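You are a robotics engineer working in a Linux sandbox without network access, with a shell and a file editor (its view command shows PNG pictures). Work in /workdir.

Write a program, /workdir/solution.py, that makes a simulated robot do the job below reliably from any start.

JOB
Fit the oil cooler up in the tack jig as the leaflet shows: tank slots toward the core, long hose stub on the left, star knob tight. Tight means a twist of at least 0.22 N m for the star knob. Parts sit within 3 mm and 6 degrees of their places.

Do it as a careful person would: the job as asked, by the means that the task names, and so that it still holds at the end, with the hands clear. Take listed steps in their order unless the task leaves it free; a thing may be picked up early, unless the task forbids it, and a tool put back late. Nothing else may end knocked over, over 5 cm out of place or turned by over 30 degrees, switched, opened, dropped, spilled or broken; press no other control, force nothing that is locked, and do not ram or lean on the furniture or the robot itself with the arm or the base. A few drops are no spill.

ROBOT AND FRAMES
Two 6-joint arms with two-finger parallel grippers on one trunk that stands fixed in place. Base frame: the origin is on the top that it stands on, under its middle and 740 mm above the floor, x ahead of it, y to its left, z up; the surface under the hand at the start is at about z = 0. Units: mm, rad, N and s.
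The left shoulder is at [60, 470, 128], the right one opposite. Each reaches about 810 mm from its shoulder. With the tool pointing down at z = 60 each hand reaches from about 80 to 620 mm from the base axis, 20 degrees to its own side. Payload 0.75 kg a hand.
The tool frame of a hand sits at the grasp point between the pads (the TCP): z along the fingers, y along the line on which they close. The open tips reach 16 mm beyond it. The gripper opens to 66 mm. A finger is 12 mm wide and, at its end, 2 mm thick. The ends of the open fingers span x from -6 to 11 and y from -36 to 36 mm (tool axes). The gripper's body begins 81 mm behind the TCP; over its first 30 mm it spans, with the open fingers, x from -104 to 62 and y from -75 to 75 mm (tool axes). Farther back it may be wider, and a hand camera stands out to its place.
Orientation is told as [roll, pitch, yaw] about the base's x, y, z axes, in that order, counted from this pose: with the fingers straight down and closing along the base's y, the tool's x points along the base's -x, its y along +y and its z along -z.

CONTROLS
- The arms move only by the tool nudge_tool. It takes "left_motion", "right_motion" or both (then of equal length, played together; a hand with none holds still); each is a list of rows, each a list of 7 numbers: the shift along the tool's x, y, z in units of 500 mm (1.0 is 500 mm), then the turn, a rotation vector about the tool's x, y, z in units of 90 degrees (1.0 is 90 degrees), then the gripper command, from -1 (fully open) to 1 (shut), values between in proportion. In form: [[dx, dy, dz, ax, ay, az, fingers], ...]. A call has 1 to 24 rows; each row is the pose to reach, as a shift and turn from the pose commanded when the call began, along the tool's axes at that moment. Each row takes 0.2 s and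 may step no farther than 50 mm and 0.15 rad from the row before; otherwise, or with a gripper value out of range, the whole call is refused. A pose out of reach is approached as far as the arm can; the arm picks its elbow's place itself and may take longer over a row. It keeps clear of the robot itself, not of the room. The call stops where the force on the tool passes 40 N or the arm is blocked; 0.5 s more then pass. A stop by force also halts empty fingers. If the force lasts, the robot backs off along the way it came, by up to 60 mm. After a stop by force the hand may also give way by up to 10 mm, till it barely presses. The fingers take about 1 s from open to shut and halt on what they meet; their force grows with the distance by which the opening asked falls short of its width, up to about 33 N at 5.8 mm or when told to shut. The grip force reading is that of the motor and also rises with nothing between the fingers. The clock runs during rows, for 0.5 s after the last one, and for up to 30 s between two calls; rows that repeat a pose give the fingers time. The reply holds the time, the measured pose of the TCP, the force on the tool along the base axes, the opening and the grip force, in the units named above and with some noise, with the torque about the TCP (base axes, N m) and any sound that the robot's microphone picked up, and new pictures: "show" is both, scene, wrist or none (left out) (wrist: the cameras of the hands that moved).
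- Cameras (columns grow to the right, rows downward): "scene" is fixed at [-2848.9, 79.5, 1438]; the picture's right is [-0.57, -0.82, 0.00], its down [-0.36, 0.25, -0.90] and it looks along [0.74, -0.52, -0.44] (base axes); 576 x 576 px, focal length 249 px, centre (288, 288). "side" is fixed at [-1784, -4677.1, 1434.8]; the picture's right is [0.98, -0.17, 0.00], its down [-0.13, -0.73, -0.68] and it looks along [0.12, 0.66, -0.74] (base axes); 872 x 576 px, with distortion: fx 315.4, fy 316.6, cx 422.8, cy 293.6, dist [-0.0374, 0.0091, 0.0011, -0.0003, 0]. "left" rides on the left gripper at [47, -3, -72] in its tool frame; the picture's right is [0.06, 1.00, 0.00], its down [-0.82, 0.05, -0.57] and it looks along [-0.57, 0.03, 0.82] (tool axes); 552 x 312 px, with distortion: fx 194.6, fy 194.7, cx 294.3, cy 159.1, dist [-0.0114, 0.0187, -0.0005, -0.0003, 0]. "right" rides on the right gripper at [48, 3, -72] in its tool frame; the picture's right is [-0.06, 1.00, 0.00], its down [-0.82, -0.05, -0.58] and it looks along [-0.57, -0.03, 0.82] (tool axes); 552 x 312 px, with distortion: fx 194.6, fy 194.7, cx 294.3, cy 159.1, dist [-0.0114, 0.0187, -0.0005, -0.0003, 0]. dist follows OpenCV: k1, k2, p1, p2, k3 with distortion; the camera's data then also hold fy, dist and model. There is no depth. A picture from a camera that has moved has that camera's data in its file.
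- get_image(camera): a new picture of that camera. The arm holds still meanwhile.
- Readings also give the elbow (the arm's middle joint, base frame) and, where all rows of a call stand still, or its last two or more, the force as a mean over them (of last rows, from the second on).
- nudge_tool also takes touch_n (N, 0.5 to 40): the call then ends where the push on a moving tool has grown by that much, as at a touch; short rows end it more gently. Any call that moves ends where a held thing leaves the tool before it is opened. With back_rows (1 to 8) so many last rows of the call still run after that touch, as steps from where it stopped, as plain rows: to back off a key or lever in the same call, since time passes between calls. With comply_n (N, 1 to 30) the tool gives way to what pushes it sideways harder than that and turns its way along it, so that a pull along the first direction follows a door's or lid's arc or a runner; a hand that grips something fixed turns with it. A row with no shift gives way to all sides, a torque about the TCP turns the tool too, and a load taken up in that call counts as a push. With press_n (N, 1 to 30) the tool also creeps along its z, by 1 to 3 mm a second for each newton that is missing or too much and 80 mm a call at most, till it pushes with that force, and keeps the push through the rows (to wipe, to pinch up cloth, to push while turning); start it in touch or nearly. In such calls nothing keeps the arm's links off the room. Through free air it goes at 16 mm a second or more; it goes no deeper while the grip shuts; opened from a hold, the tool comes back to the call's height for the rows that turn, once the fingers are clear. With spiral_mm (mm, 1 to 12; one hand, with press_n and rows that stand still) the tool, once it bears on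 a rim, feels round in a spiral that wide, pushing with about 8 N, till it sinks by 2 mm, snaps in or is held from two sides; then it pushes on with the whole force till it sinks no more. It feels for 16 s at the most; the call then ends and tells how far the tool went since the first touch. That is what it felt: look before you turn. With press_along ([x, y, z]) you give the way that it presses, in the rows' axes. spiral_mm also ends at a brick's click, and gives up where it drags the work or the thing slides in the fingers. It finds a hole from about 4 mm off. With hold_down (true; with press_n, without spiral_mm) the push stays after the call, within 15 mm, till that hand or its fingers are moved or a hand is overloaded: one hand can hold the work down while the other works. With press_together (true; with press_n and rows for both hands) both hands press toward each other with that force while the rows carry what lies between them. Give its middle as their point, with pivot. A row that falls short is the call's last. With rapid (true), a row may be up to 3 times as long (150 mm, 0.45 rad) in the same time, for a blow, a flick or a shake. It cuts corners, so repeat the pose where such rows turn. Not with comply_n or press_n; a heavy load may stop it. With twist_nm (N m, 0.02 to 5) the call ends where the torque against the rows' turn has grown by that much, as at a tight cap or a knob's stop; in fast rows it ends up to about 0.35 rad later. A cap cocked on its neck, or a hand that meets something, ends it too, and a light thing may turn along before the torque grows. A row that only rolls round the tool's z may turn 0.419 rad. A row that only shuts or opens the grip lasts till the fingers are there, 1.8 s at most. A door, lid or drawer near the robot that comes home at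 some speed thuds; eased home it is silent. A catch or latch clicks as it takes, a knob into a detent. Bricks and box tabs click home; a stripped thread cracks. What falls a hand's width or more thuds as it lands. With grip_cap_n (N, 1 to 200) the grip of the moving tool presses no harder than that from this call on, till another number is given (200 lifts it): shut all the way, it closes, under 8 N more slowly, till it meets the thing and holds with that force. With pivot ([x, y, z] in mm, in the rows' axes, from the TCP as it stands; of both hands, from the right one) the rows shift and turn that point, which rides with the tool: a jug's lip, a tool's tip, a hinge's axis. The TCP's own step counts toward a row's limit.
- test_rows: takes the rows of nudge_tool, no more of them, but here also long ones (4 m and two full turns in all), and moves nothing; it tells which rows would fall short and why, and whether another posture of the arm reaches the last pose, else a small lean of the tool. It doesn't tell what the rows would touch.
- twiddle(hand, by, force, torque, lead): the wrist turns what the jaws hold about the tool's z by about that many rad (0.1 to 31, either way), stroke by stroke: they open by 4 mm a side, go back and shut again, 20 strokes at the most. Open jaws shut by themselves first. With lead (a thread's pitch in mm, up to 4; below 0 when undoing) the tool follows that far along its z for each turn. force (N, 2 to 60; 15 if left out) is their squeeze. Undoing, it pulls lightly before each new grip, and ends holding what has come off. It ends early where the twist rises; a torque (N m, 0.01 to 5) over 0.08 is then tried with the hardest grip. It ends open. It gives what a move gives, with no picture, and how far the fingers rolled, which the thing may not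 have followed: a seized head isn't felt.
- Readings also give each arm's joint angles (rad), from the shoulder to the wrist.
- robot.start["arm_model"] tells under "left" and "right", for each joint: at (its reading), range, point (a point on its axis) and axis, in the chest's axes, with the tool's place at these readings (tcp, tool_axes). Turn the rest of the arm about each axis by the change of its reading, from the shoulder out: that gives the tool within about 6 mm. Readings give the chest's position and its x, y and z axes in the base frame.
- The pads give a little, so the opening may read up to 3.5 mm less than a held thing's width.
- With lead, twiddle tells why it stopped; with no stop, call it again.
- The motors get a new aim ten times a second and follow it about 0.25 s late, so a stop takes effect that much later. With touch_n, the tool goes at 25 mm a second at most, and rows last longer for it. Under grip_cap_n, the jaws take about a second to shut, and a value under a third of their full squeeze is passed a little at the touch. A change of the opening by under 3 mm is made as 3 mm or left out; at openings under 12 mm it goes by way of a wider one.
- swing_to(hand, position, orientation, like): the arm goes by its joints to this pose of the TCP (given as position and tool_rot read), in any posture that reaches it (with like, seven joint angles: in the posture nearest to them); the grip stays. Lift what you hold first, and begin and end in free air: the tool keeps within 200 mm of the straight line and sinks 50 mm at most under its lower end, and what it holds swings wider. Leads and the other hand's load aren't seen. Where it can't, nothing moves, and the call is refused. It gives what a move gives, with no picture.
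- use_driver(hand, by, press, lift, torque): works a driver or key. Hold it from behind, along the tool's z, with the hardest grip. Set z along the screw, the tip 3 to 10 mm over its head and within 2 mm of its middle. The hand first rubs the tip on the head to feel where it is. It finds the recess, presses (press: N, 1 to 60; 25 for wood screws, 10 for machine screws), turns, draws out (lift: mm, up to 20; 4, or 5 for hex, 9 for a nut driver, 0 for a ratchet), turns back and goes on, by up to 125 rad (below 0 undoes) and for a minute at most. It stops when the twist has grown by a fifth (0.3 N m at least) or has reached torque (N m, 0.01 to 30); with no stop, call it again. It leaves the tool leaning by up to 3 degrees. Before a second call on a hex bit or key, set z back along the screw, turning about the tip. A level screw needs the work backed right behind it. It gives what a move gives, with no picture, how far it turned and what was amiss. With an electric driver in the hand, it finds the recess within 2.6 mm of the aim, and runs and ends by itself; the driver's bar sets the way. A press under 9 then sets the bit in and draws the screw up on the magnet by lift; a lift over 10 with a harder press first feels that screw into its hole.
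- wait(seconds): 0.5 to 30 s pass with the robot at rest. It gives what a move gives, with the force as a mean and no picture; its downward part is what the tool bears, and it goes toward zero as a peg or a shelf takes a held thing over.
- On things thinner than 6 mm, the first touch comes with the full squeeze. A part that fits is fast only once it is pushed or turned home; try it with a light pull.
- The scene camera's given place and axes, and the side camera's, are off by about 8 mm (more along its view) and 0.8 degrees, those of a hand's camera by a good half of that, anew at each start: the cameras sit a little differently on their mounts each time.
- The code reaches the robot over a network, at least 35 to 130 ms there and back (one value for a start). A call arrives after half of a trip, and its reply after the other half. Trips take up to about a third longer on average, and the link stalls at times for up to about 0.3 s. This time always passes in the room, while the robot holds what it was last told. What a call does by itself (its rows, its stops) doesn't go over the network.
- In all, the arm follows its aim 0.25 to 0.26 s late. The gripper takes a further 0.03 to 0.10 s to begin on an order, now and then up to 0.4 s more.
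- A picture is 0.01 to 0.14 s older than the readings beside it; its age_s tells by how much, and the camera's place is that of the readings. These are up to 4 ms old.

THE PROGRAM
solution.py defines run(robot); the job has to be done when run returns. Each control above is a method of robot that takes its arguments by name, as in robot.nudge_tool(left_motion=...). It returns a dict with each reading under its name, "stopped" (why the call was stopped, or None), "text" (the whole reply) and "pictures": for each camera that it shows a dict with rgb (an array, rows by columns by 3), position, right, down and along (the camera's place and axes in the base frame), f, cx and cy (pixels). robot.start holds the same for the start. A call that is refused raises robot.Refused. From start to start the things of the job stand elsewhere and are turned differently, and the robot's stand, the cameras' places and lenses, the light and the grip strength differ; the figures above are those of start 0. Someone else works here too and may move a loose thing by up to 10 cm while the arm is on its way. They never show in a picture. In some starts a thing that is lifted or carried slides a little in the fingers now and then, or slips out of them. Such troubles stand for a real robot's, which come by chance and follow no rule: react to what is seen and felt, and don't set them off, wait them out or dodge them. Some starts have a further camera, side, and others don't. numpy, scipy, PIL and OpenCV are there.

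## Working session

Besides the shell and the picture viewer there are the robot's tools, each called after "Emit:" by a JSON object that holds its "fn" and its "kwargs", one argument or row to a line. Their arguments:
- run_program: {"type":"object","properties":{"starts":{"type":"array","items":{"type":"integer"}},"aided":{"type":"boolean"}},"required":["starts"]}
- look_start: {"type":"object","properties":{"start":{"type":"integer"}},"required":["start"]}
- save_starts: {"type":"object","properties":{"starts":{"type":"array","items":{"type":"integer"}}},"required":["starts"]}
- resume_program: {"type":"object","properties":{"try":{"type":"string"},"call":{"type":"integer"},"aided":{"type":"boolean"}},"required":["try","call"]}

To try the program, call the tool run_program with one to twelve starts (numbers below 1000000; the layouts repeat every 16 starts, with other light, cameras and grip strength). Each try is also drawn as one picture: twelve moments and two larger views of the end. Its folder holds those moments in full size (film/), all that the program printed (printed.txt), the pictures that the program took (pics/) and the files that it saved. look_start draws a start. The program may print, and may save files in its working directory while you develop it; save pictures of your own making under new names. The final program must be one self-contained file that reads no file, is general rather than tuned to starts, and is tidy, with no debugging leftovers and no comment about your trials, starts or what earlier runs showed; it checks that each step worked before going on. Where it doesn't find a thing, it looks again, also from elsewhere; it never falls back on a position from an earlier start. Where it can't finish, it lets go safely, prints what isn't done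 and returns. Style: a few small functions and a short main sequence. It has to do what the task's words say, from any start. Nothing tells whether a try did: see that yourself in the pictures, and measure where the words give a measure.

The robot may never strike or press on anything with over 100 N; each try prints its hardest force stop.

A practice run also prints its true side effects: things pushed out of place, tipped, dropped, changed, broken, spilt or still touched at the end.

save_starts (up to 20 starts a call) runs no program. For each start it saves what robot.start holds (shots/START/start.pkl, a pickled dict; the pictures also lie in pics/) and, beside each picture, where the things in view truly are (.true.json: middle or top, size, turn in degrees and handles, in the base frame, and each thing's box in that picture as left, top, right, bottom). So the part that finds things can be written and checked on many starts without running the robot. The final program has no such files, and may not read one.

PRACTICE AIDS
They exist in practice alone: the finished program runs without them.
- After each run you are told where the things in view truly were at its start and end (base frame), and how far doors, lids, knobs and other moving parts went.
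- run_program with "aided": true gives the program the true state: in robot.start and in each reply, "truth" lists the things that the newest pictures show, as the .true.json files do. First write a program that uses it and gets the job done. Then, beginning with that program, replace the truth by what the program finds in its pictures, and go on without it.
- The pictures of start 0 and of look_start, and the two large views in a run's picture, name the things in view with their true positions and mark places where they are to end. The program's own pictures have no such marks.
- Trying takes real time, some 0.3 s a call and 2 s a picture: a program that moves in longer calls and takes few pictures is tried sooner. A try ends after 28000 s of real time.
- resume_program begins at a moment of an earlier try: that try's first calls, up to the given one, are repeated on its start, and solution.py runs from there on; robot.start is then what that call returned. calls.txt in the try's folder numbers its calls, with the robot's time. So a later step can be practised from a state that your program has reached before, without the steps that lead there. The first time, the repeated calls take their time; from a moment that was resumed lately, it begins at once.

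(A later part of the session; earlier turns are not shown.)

```bash
cd /workdir && cat src/f_actions.py
```

```text
# ---------------------------------------------------------------- taking and setting down

# How far a pose may be from the one that is expected.
IN_HAND = 2.5, 0.25, 2.5, 0.004, 0.05, 0.004
SLID = 7, 0.25, 7, 0.004, 0.15, 0.004
IN_SEAT = 1.5, 1.5, 1.5, 0.02, 0.02, 0.02
CAMERA = 2, 2, 2, 0.006, 0.006, 0.006
HOVER = 5.0


def find(view, kind, expected, spread, others):
    """A part's fit near the expected pose.  A round part keeps the turn that it had."""
    fit = locate(view, kind.shape, expected, spread, others)
    return fit._replace(pose=fit.pose @ turn(2, -offset(expected, fit.pose)[5] * (kind.turns > 6)))


def park(bench, arm):
    home = outlook(arm, *SURVEY[-1])
    if arm.elbow < 0.3:
        arm.swing(arm.solve(home) + arm.trim)       # an arm that is stretched out straight may bend the wrong way
    if apart(arm.tool, home) > 40 or arm.above(home) < -40:
        arm.go([*arm.route(home, bench.things()), arm.solve(home) + arm.trim])


def travel(bench, arm, T):
    park(bench, bench.arms[arm is bench.arms[0]])
    arm.settle(T, arm.route(T, bench.things()))
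    note('  route',arm.last_route) #D


def spot(bench, view, part):
    """Checks that a part lies where it was seen, and corrects its pose."""
    up, radius = abs(part.pose[2, :3]), norm(part.kind.shape.corners[0, :2])
    fit = find(view, part.kind, part.pose, np.r_[4 - 2 * up, 0.008 + 5 / radius * up], bench.things(part))
    note('spot',part.kind.name,view.arm.side,'q',fit.quality,round(fit.seen),'moved',dg(offset(part.pose,fit.pose)),'at',fit.pose[:3,3],true_pose(fit.pose)) #D
    shown(view,(part.kind.shape,fit.pose,bench.things(part))) #D
    if fit.quality < 0.24 or apart(fit.pose, part.pose) > 10:
        raise Trouble("the %s is not where it was seen" % part.kind.name)
    part.pose = fit.pose


def stripes(view, T, x, bottom):
    """How strongly a tank's wall at x shows the slots' stripes, from this height up."""
    y, z = np.meshgrid(np.arange(-9, 10, 3.0), np.arange(bottom, 62, 1.5))
    profile = np.log(view.sample(view.pixels(apply(T, np.dstack([np.full_like(y, x), y, z])))).mean((1, 2)) + 10)
    profile -= np.polyval(np.polyfit(z[:, 0], profile, 2), z[:, 0])
    return abs(np.mean(np.exp(2j * np.pi * z[:, 0] / 12) * profile))


def read_slots(bench, tank):
    """Looks at a tank's near wall and into it at its far wall, and turns its model so that the slots are at -x."""
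    options, obstacles = [], bench.things()
    for arm, spin in product(bench.arms, (np.eye(4), turn(2, np.pi))):
        wanted = level(tank.pose) @ spin @ shift(55, 0, 130) @ turn(2, np.pi) @ DOWN
        T = arm.raised(wanted, 130)
        options.append((strain(arm, T) + cramp(arm, T, 10, FULL_OPENING, obstacles) + apart(T, wanted), arm, spin, T))
    if not cheapest_first(options):
        raise Trouble("no hand can look at the tank")
    _, arm, spin, T = cheapest_first(options)[0]
    tank.pose, arm.grip = tank.pose @ spin, FULL_OPENING
    travel(bench, arm, T)
    view = arm.look()
    spot(bench, view, tank)
    near, far = stripes(view, tank.pose, 18.3, 14), stripes(view, tank.pose, -15.3, 38)
    tank.pose, tank.sure = tank.pose @ turn(2, np.pi * (near > far)), True
    note('SLOTS',near,far,'yaw',np.degrees(heading(tank.pose)),true_pose(tank.pose)) #D


def close_on(bench, arm, part, grip):
    """Looks at the part from above, comes down round it and closes the fingers on it."""
    kind, lift = part.kind, lift_for(part.kind)
    arm.grip, arm.tried = kind.width + PLAY, arm.tried + [part.pose @ grip]
    travel(bench, arm, shift(z=lift) @ part.pose @ grip)
    for _ in range(3):
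        spot(bench, arm.look(), part)
        above = shift(z=lift) @ part.pose @ grip
        note('  err',dg(offset(above,arm.tool)),'trim',(arm.trim*1000).round()) #D
        if norm(offset(above, arm.tool)[:3]) < 2.5:
            break
        arm.settle(above)
    goal = part.pose @ grip
    arm.sink(above, lift, 4)
    if 1.5 < arm.above(goal) < 11:
        arm.sink(goal, arm.above(goal), 4)
    note('  down err',dg(offset(goal,arm.tool))) #D
    if arm.above(goal) > 4:
        raise Trouble("the fingers do not get down beside the " + kind.name)
    arm.set_grip(0)
    note('  width',arm.opening,kind.width,dg(offset(goal,arm.tool))) #D
    if not arm.holds(kind) or arm.above(goal) > 5:
        raise Trouble("the fingers did not close round the " + kind.name)


def take(bench, plan):
    arm, part = plan.arm, plan.part
    part.pose = part.pose @ plan.spin
    close_on(bench, arm, part, plan.grip)
    bench.loose.remove(part)
    bench.last_taken = part.pose
    part.pose, part.grip, arm.load = inv(arm.tool) @ part.pose, plan.grip, part


def check_load(arm):
    """Takes a picture and finds in it how the part sits in the hand, where it can slide along the fingers' faces."""
    view, load = arm.look(), arm.load
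    shape = load.kind.shape.at(inv(load.grip))
    expected = arm.tool @ motion(offset(inv(load.pose), load.grip) * (1, 0, 1, 0, 1, 0))
    fit, slid = refine([view], shape, expected, expected, IN_HAND), locate(view, shape, expected, SLID)
    note('  held q',fit.quality,slid.quality,round(fit.seen),dg(offset(expected,(slid if slid.quality>fit.quality+.04 else fit).pose)),'w',arm.opening) #D
    load.pose = inv(arm.tool) @ (slid if slid.quality > fit.quality + 0.04 else fit).pose @ inv(load.grip)
    return view


def observe(bench, arm):
    """The held part's true pose, from a picture of it and of the jig."""
    view = check_load(arm)
    scene = sight(view, bench.work(), CAMERA, arm.cargo)
    NOTES[-1]+=' scene q %.2f %d %s'%(scene.quality,scene.seen,dg(offset(arm.tool,scene.pose@inv(arm.mount)))) #D
    shown(view,(arm.load.kind.shape,arm.tool@arm.load.pose),(bench.work(),view.camera@inv(scene.pose),arm.load.shape.at(arm.tool))) #D
    est(bench,arm.load.kind,scene.pose@inv(arm.mount)@arm.load.pose) #D
    if scene.quality < 0.28:
        raise Trouble("the jig is not where it was seen")
    return scene.pose @ inv(arm.mount) @ arm.load.pose


def let_go(arm, kind):
    arm.load = None
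    arm.set_grip(kind.width + 9)
    arm.rise(10, 20, *[lift_for(kind) + 5] * 3)


def put_down(bench, arm, T):
    part, above = arm.load, shift(z=12) @ T
    travel(bench, arm, shift(z=12) @ above @ inv(part.pose))
    check_load(arm)
    arm.settle(above @ inv(part.pose))
    arm.sink(above @ inv(part.pose), 15, 3.2)
    part.pose = level(arm.tool @ part.pose)
    bench.loose.append(part)
    let_go(arm, part.kind)


def stand_up(bench, tank):
    """Stands a fallen tank up, if it can on the end that lies nearer to where the hand took it before."""
    seat, ends = bench.seat(), (tank.pose, tank.pose @ shift(z=TANK.levels[-1]) @ DOWN)
    for end, grip in product(sorted(ends, key=lambda T: apart(T, bench.last_taken)), seat_grips(bench, TANK, seat)[:1]):
        tank.pose = end
        for plan in relay_plans(bench, tank, seat, grip):
            note('PLAN stand',plan.arm.side,plan.cost,'tilt %.0f'%np.degrees(np.arcsin(-plan.grip[2,0])),plan.goal[:3,3],end[:3,3]) #D
            take(bench, plan)
            put_down(bench, plan.arm, plan.goal)
            return


def shove(bench, part):
    """Pushes a low part with the shut fingertips, from one of its sides, toward where there is more room."""
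    kind, obstacles, options = part.kind, bench.things(part), []
    away = max(circle(0, 0, 0, 30), key=lambda step: obstacles.gap(part.shape.edges[:, :3] + step))
    for arm, side, flip, tilt in product(bench.arms, range(4), (-1, 1), TILTS[:5]):
        start = (kind.shape.corners[-1, side % 2] + 12) * (part.pose @ turn(2, side * np.pi / 2))[:3, 0]
        T = part.pose @ grip_pose(kind, (side + flip) * np.pi / 2, tilt)
        path = [shift(*step) @ T for step in np.linspace(start, away, 12)]
        if start @ away < 8 * norm(start):
            options.append((sum(strain(arm, P) + cramp(arm, P, 40, 0, obstacles) for P in path[::3]), arm, path))
    for _, arm, path in cheapest_first(options)[:1]:
        arm.grip, above = 0, shift(z=40) @ path[0]
        note('DRAG',arm.side,away,path[0][:3,3],path[0][:3,2]) #D
        travel(bench, arm, above)
        arm.look()
        arm.settle(above)
        arm.look()
        arm.sink(above, 41, 4)
        note('  down err',dg(offset(path[0],arm.tool))) #D
        arm.go([arm.solve(P) + arm.trim for P in path])
        arm.rise(10, 40)


def align(bench, arm, target):
    """Moves the held part to the target, looking after each move.  Returns the hand's pose for that."""
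    for moves in range(6):
        seen = observe(bench, arm)
        error, T = offset(target, seen), arm.tool @ arm.load.pose @ inv(seen) @ target @ inv(arm.load.pose)
        if moves: note('align',arm.load.kind.name,dg(error),'trim',(arm.trim*1000).round()) #D
        if moves == 5 or (norm(error[:2]) < 0.9 and abs(error[2]) < 2.5 and norm(error[3:]) < 0.025):
            return T
        arm.settle(T)


def misfit(kind, seat, T):
    """How far a part at T is out of its seat: beside it, or above it with the highest corner of its foot."""
    return max(apart(seat, T), apply(inv(seat) @ T, kind.shape.corners * (1, 1, 0))[:, 2].max())


def inspect(bench, arm, part):
    """Corrects the pose of a part in the jig that lies under the hand.  Returns whether it is seen there."""
    view = arm.look()
    view.camera = sight(view, bench.work(part), CAMERA, part.shape + arm.cargo).pose
    fit = find(view, part.kind, part.pose, IN_SEAT, bench.work(part) + arm.cargo)
    shown(view,(part.kind.shape,fit.pose,bench.work(part)+arm.cargo),(bench.work(part),np.eye(4),part.kind.shape.at(fit.pose)+arm.cargo)) #D
    if arm.load: note('  below',part.kind.name,fit.quality,round(fit.seen),dg(offset(part.pose,fit.pose))) #D
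    part.pose = fit.pose
    part.q = fit.quality #D
    return fit.quality > 0.16


def insert(bench, arm):
    """Sets the held part into the next seat and returns its pose there."""
    kind = arm.load.kind
    height = kind.depth + HOVER
    for _ in range(3):
        travel(bench, arm, bench.seat() @ shift(16 * (kind is TANK), 0, height + 15) @ inv(arm.load.pose))
        if kind in STACKED:
            inspect(bench, arm, bench.fitted[-2])
        seat = bench.seat()
        arm.sink(align(bench, arm, seat @ shift(z=height)), height + 3.5, 2.6)
        seen = observe(bench, arm)
        note('SEATED',kind.name,dg(offset(seat,seen)),misfit(kind,seat,seen),true_pose(seen)) #D
        if misfit(kind, seat, seen) > 2.2 and kind not in STACKED:
            arm.feel_in()
            seen = observe(bench, arm)
            note('FELT',kind.name,dg(offset(seat,seen)),misfit(kind,seat,seen),true_pose(seen)) #D
        if misfit(kind, seat, seen) < 3:
            return seen
        arm.rise(*np.linspace(0, height + 10, 6))
    raise Trouble("the %s does not go into its seat" % kind.name)


# ---------------------------------------------------------------- the star knob

TIGHT = 0.45                    # as the wrist reads it, with its own friction


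def stroke(arm, course):
    """Rolls the hand along the course, and on in small steps once the twist rises.  Returns whether it is tight."""
    if arm.play([course(2.6)], 1.6, twist_nm=0.15):
        for _ in range(20):
            arm.play([course(inverse(arm.shoulder, arm.aim)[5] + 0.04)] * 2)
            note('   tighten',arm.joints[5],arm.twist) #D
            if arm.twist > TIGHT or arm.joints[5] > 2.9:
                break
    return arm.twist > TIGHT


def screw_down(arm, knob, grip):
    """Turns the knob, which the fingers hold on the stud, stroke by stroke till it is tight."""
    start, turned = knob.pose, -arm.joints[5]

    def course(roll):
        drop = min(PITCH * (turned + roll) / (2 * np.pi) + 1.5, THREAD)
        return np.r_[(arm.solve(shift(z=-drop) @ start @ grip) + arm.trim)[:5], roll]

    for _ in range(12):
        tight, roll = stroke(arm, course), arm.joints[5]
        angle = turned + roll
        knob.pose = shift(z=-min(PITCH * angle / (2 * np.pi), THREAD)) @ start @ turn(2, -angle)
        note('turned',angle,'twist',arm.twist,'w',arm.opening,arm.tool[:3,3],true_pose(arm.tool)) #D
        if not arm.holds(KNOB):
            raise Trouble("the fingers have slipped off the star knob")
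        if tight:
            return
        arm.set_grip(KNOB.width + PLAY + 4)
        back = np.pi / 3 * ((roll + 2.7) // (np.pi / 3))
        turned += back
        arm.play([course(roll - back)], 2.5)
        arm.set_grip(0)
    raise Trouble("the star knob does not get tight")
```

```bash
cd /workdir && cat src/g_main.py src/d_bench.py; cat t14.py t17.py build.py
```

```text
# ---------------------------------------------------------------- the job

ATTEMPTS = 14


def clear_hands(bench):
    """Sets down what a hand still holds and lifts the open hands away."""
    for arm in bench.arms:
        if arm.load:
            T = free_spot(bench, arm.load.kind, [(arm, inv(arm.load.pose))], arm.tool, bench.things())
            if T is None:
                raise Trouble("there is no room for the " + arm.load.kind.name)
            put_down(bench, arm, T)
        if arm.grip == 0:
            arm.set_grip(arm.opening + 9)
        park(bench, arm)


def look_round(bench, variation):
    """Finds the jig and the loose parts."""
    views = [view for arm in bench.arms for view in bench.survey(arm, variation)]
    if bench.jig is None:
        bench.get_bearings(views)
    else:
        bench.follow_jig(views)
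    bench.find_parts(views)


def fit_part(bench, kind):
    """Takes a part of this kind, by way of a free spot if need be, and fits it."""
    seat, parts = bench.seat(), [part for part in bench.loose if part.kind is kind]
    if not parts:
        raise Trouble("the %s is not found" % kind.name)
    for tank in [part for part in parts if not part.sure]:
        if tank.pose[2, 2] < 0.5:
            stand_up(bench, tank)
            raise Trouble("a tank had fallen over")
        read_slots(bench, tank)
    for _ in range(3):
        plan = choose(bench, parts, seat)
        if not plan:
            if parts[0].pose[2, 3] + kind.levels[-1] < 30:
                shove(bench, parts[0])
            raise Trouble("there was no room to take the " + kind.name)
        note('PLAN',kind.name,plan.arm.side,plan.cost,'tilt %.0f'%np.degrees(np.arcsin(-plan.grip[2,0])),plan.goal[:3,3]) #D
        take(bench, plan)
        if plan.goal is seat:
            break
        put_down(bench, plan.arm, plan.goal)
    else:
        raise Trouble("no hand can bring the %s to the jig" % kind.name)
    part = plan.part
    part.pose = insert(bench, plan.arm)
    let_go(plan.arm, kind)
    seat = bench.seat() #D
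    seen = inspect(bench, plan.arm, part)
    note('FINAL',kind.name,'q',part.q,dg(offset(seat,part.pose)),misfit(kind,seat,part.pose),true_pose(part.pose)) #D
    if not seen or misfit(kind, bench.seat(), part.pose) > 3.5:
        bench.loose += [part] * seen
        raise Trouble("the %s has not stayed in its seat" % kind.name)
    bench.fitted.append(part)


def tighten(bench):
    """Screws the star knob down and checks that it bears on the strap."""
    knob, grip = bench.fitted[-1], grip_pose(KNOB)
    arm = min(bench.arms, key=lambda arm: norm(arm.shoulder - knob.pose[:3, 3]))
    upright = shift(z=knob.pose[2, 3]) @ level(knob.pose)
    knob.pose = min((upright @ turn(2, k * np.pi / 3) for k in range(6)), key=lambda T: abs(arm.solve(T @ grip)[5] + 2.2))
    close_on(bench, arm, knob, grip)
    screw_down(arm, knob, grip)
    let_go(arm, KNOB)
    seen = inspect(bench, arm, knob)
    note('FINAL','tight q',knob.q,dg(offset(bench.seat(-1)@shift(z=-THREAD),knob.pose)),true_pose(knob.pose)) #D
    if not seen or knob.pose[2, 3] > bench.seat(-1)[2, 3] - THREAD / 2:
        raise Trouble("the star knob is not down on the strap")


def run(robot):
    bench, tight = Bench(robot), False
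    for attempt in range(ATTEMPTS + 1):
        try:
            clear_hands(bench)
            if tight or attempt == ATTEMPTS:
                break
            look_round(bench, attempt)
            for kind in bench.missing:
                fit_part(bench, kind)
            tighten(bench)
            tight = True
        except (Trouble, robot.Refused) as trouble:
            print("Trouble: %s." % trouble)
            note('TROUBLE',trouble) #D
    undone = ["fitting the " + kind.name for kind in bench.missing] + ["tightening the star knob"]
    print("The oil cooler is fitted up and the star knob is tight." if tight else "Not done: %s." % ", ".join(undone))


# ---------------------------------------------------------------- what stands on the bench

PITCH, THREAD = 1.25, 7.5       # the stud's pitch, and how far the knob has to go down on it

# The leaflet's steps: each part with its seat's place and turn on the jig.  The knob's is at the thread's start.
STEPS = [(FOOT, 0, 112, 12, 90), (FOOT, 0, -112, 12, -90), (CORE, 0, 0, 12, 90),
         (TANK, 0, 99, 16, 90), (TANK, 0, -99, 16, -90), (LID, 0, 99, 86, 90), (LID, 0, -99, 86, -90),
         (STUB, 0, 99, 90, 90), (BOSS, 0, -99, 90, -90), (STRAP, 33, 0, 98, 0), (KNOB, 42, 0, 108 + THREAD, 90)]

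# The places from which each hand looks at the table, as outlook takes them.  It rests at the last one.
SURVEY = [(200, -76, 280, 20, 10), (330, -72, 280, 20, -40), (480, -64, 230, 0, 0), (450, -45, 270, 0, -10),
          (400, -36, 270, 10, -30), (420, -25, 270, 10, 10), (350, -30, 270, 20, 40), (330, -12, 280, 20, -30),
          (180, -12, 280, 20, 0)]
FLAT = 3, 3, 0.01, 1e-4, 1e-4, 0.1      # how far a thing that stands on the table may be from a first guess


def outlook(arm, radius, bearing, z, tilt, yaw):
    """A tool pose round the arm's shoulder; the angles are in degrees."""
    return (shift(*arm.shoulder[:2], z) @ turn(2, arm.sign * np.radians(bearing)) @ shift(radius)
            @ turn(2, arm.sign * np.radians(yaw)) @ turn(1, np.radians(tilt)) @ DOWN)


def jig_guesses(views, yaws):
    return [T for _, T in candidates({12: cv2.GaussianBlur(edge_plan(views, 12), (0, 0), 2)}, JIG, yaws, 3)]


def part_guesses(views, kind):
    """Where a part of this kind may be: a score, the kind, a pose on the table and how the part rests on that."""
    for rest, levels in [(np.eye(4), kind.levels)] + FALLEN * (kind is TANK):
        shape, plans = kind.shape.at(rest), {z: edge_plan(views, z) for z in levels}
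        step = 4 / norm(shape.edges[:, :2], axis=1).max() if kind.turns < 12 else 1
        for score, T in candidates(plans, shape, np.arange(0, 2 * np.pi / kind.turns, step), 6):
            yield score, kind, T, rest


def root_information(fit, floor):
    """The matrix that weighs a pose's difference from a fit, which is trusted no better than floor."""
    covariance = inv(fit.information / 4 + np.diag(np.repeat([1e-4, 10.0], 3))) + np.diag(np.repeat(floor, 3) ** 2)
    return np.linalg.cholesky(inv(covariance)).T


class Part:
    """A part with its pose.  While it is held, that is in the tool's frame, and grip is the tool's intended pose on it.

    A tank is not sure until it has been seen on which side its slots are.
    """

    def __init__(self, kind, T):
        self.kind, self.pose, self.grip, self.sure = kind, T, None, kind is not TANK

    @property
    def shape(self):
        return self.kind.shape.at(self.pose)

    @property
    def on_jig(self):
        return apply(self.pose, self.kind.shape.corners)[:, 2].min() > 8


class Bench:
    def __init__(self, robot):
        self.arms = [Arm(robot, "left"), Arm(robot, "right")]
        self.jig, self.leaflet, self.loose, self.fitted = None, Shape(), [], []
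        self.sightings, self.mounts, self.last_taken = [], {}, np.eye(4)

    def survey(self, arm, variation):
        """Pictures of the arm's side of the table; each variation takes them from other places."""
        views, change, arm.grip = [], np.multiply((-25, 4, 0, 0, 20), np.sin(2.2 * variation)), FULL_OPENING
        for place in [*SURVEY[:-1] + change, SURVEY[-1]]:
            arm.go([arm.solve(outlook(arm, *place)) + arm.trim] * 3)
            views.append(arm.look())
        return views

    def find_mount(self, arm, views):
        """Where the camera sits on the hand, from the fingers in the mean of the pictures."""
        mean = copy(views[0])
        mean.image, mean.camera = np.mean([view.image for view in views], 0), arm.given_mount
        mean.free = np.ones_like(mean.free)
        for spread in ((4, 4, 9), (2, 2, 4)):
            fit = sight(mean, finger_shape(mean.opening), [*spread, 0.005, 0.005, 0.005])
            mean.camera = fit.pose
        note('mount',arm.side,fit.quality,offset(arm.given_mount,fit.pose)) #D
        arm.mount, self.mounts[arm] = fit.pose, (fit.pose, root_information(fit, (0.15, 0.001)))
        for view in views:
            view.update()

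    def find_jig(self, views):
        """The jig's pose as one arm's views have it, with each view's true camera pose for that jig."""
        best = None
        for T in jig_guesses(views, np.radians(np.arange(0, 360, 4))):
            near = sorted(views, key=lambda view: -view.visible(JIG, T, Shape())[3].sum())[:4]
            fits = [sight(view, JIG.at(T), np.repeat([8, 0.025], 3)) for view in near]
            worth = sum(fit.seen * fit.quality ** 2 for fit in fits)
            note('  jig?',T[:2,3],round(worth),np.array([f.quality for f in fits])) #D
            if best is None or worth > best[0]:
                best = worth, T, zip(near, fits)
        self.jig = best[1]
        for view, fit in best[2]:
            self.note_sighting(view, fit)

    def note_sighting(self, view, fit):
        if fit.quality > 0.38 and fit.seen > 80:
            self.sightings.append((view.arm, view.joints, inv(self.jig) @ fit.pose, root_information(fit, (0.7, 0.002))))

    def calibrate(self):
        """Finds the joints' errors, the cameras' mounts and the jig's place that explain all sightings of the jig."""
        def misfit(x):
            self.jig, priors = shift(*x[:2]) @ turn(2, x[2]), []
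            for arm, values in zip(self.arms, x[3:].reshape(2, 12)):
                mount, root = self.mounts[arm]
                arm.errors, arm.mount = values[:6], mount @ motion(values[6:])
                priors += [values[:6] / 0.04, root @ values[6:]]
            return np.array(priors + [root @ offset(self.jig @ camera, arm.true(joints) @ arm.mount)
                                      for arm, joints, camera, root in self.sightings])

        x = np.r_[self.jig[:2, 3], heading(self.jig),
                  np.ravel([[arm.errors, offset(self.mounts[arm][0], arm.mount)] for arm in self.arms])]
        for tolerance in (50, 10, 4, 4):
            error = misfit(x)
            weight = np.repeat(1 / np.hypot(1, norm(error, axis=1) / tolerance), 6)
            slopes = np.array([(misfit(x + step) - error).ravel() / 1e-5 for step in 1e-5 * np.eye(len(x))]).T
            x = x - np.linalg.lstsq(slopes * weight[:, None], error.ravel() * weight, rcond=None)[0]
        r=misfit(x) #D
        misfit(x)
        note('cal',self.jig[:2,3],np.degrees(x[2]).round(2),norm(r,axis=1).round(1),[(a.errors*1000).round() for a in self.arms],*[offset(self.mounts[a][0], a.mount)*[1,1,1,1e3,1e3,1e3] for a in self.arms]) #D

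    def get_bearings(self, views):
        """Calibrates the arms and finds the jig and the leaflet."""
        self.sightings = []
        for arm in self.arms:
            own = [view for view in views if view.arm is arm]
            self.find_mount(arm, own)
            self.find_jig(own)
        self.calibrate()
        self.sightings = []
        for view in views:
            view.update()
            self.note_sighting(view, sight(view, JIG.at(self.jig), np.repeat([2, 0.005], 3)))
        if any(sum(sighting[0] is arm for sighting in self.sightings) < 3 for arm in self.arms):
            self.jig = None
            raise Trouble("the jig is not found")
        self.calibrate()
        for view in views:
            view.update()
        self.find_leaflet(views)

    def follow_jig(self, views):
        """Finds the jig anew, in case it has been pushed along with what is fitted in it."""
        work, yaws = self.work().at(inv(self.jig)), heading(self.jig) + np.radians(np.arange(-32, 33, 4))
        guesses = self.jig, jig_guesses(views, yaws)[0]
        fits = [refine(views, work, T, T, FLAT, reaches=(6, 4, 3, 2, 2)) for T in guesses]
        jig = max(fits, key=lambda fit: fit.quality).pose
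        note('follow',[f.quality for f in fits],dg(offset(self.jig,jig))) #D
        for part in self.fitted:
            part.pose = jig @ inv(self.jig) @ part.pose
        self.jig = jig

    @property
    def missing(self):
        return [step[0] for step in STEPS[len(self.fitted):]]

    def seat(self, step=None):
        """The seat for this step, or for the next one.

        A stacked part mostly follows the one below it, and a lid keeps a little away from the core's edge.
        """
        step = len(self.fitted) if step is None else step
        kind, x, y, z, yaw = STEPS[step]
        seat = self.jig @ shift(x, y, z) @ turn(2, np.radians(yaw))
        if kind in STACKED:
            below = self.fitted[step - 2]
            seat[:2, 3] += 0.6 * (below.pose @ shift(z=below.kind.levels[-1]) - seat)[:2, 3]
        return seat @ shift(0.6 * (kind is LID))

    def work(self, but=None):
        """The jig with all that is fitted in it."""
        jig = Shape() if self.jig is None else JIG.at(self.jig)
        return jig + union(part.shape for part in self.fitted if part is not but)

    def things(self, but=None):
        return self.work(but) + self.leaflet + ROBOT + union(part.shape for part in self.loose if part is not but)

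    def find_leaflet(self, views):
        for score, T in candidates({0: edge_plan(views, 0)}, LEAFLET, np.radians(np.arange(-40, 41, 2)), 1):
            if score > 0.6 and apart(T, self.jig) > 200:
                self.leaflet = LEAFLET.at(T)

    def find_parts(self, views):
        """Finds the missing parts on the table, the clearest first.  A part that lies on the jig is kept as known."""
        self.loose = [part for part in self.loose if part.on_jig]
        wanted = Counter(self.missing) - Counter(part.kind for part in self.loose)
        guesses = [guess for kind in wanted for guess in part_guesses(views, kind)]
        for score, kind, T, rest in sorted(guesses, key=lambda guess: -guess[0]):
            middle = apply(T @ rest, kind.shape.edges[:, :3] * (0.3, 0.3, 0.5))
            if wanted[kind] and score > 0.36 and self.things().gap(middle) > 0:
                self.loose.append(Part(kind, refine(views, kind.shape.at(rest), T, T, FLAT).pose @ rest))
                wanted[kind] -= 1
                note('found',kind.name,score,T[:2,3],rest[2,3]) #D
from dv import *
import base64,zlib
exec(open('devtail.py').read().split('def restore')[1].split('def est')[0].join(['def restore','']))
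def st(run,n): return restore(None,base64.b64encode(zlib.compress(pickle.dumps(pickle.load(open(glob.glob('runs/%s*/states.pkl'%run)[0],'rb'))[n]))))
if __name__=='__main__':
    b=st('022_start19',355);part=[p for p in b.loose if p.kind is STRAP][0];kind=STRAP;obstacles=b.things(part)
    print(part.pose[:3,3],np.degrees(heading(part.pose)),b.jig[:3,3])
    away = max(circle(0, 0, 0, 45), key=lambda step: obstacles.gap(part.shape.edges[:, :3] + step))
    for back in (0,.1):
      top = shift(*-back * away[:2], kind.levels[-1] - kind.grip[1]) @ part.pose
      for side,tilt in product((1.57,-1.57),(0,-15,15,-28,28,-40,40)):
        T=top@grip_pose(kind,side,tilt)
        print(back,side,tilt,T[:3,2],'gap %.1f'%min(obstacles.gap(apply(shift(z=z)@T,hand_points(21))) for z in (0,15,30)),[(round(strain(a,T),1),round(strain(a,shift(*away)@T),1),a.reaches(shift(z=30)@T)) for a in b.arms])
# scores of fallen-tank guesses in surveys
from t14 import *
run,n0=sys.argv[1],int(sys.argv[2])
r=Replay(run);b=st(run,n0)
for a in b.arms: a.robot=r
imgs=[i for i,l in enumerate(r.log) if l[0]=='get_image' and i>n0]
for first in map(int,sys.argv[3:]):
    views=[]
    for i in [i for i in imgs if i>first][:18]:
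        side=r.log[i][1]['camera'];arm=b.arms[side=='right'];arm.wanted=None;arm.read(r.log[i-1][2]);r.i=i-1;views.append(arm.look())
    print([(round(s,2),T[:2,3].round().tolist(),rest[2,3]) for s,k,T,rest in sorted(part_guesses(views,TANK),key=lambda g:-g[0])[:6]])
    b.find_parts(views)
    for p in b.loose:
        if p.kind is TANK: print(apply(p.pose,np.array([[0,0,38.]]))[0],p.pose[:3,2],p.pose[:3,0])
import glob,sys
src=''.join(open(f).read() for f in sorted(glob.glob('/workdir/src/*.py')))
open('/workdir/prog.py','w').write(src)
blob=''
if len(sys.argv)>2:
    import pickle,base64,zlib
    blob='BLOB=%r\n'%base64.b64encode(zlib.compress(pickle.dumps(pickle.load(open(glob.glob('/workdir/runs/%s*/states.pkl'%sys.argv[2])[0],'rb'))[int(sys.argv[3])])))
if len(sys.argv)>1:
    if sys.argv[1]=='final': open('/workdir/solution.py','w').write(''.join(l for l in src.splitlines(True) if not l.rstrip().endswith('#D')))
    else: open('/workdir/solution.py','w').write(src+'\n\n'+open('/workdir/devtail.py').read()+blob+open(sys.argv[1]).read())
```

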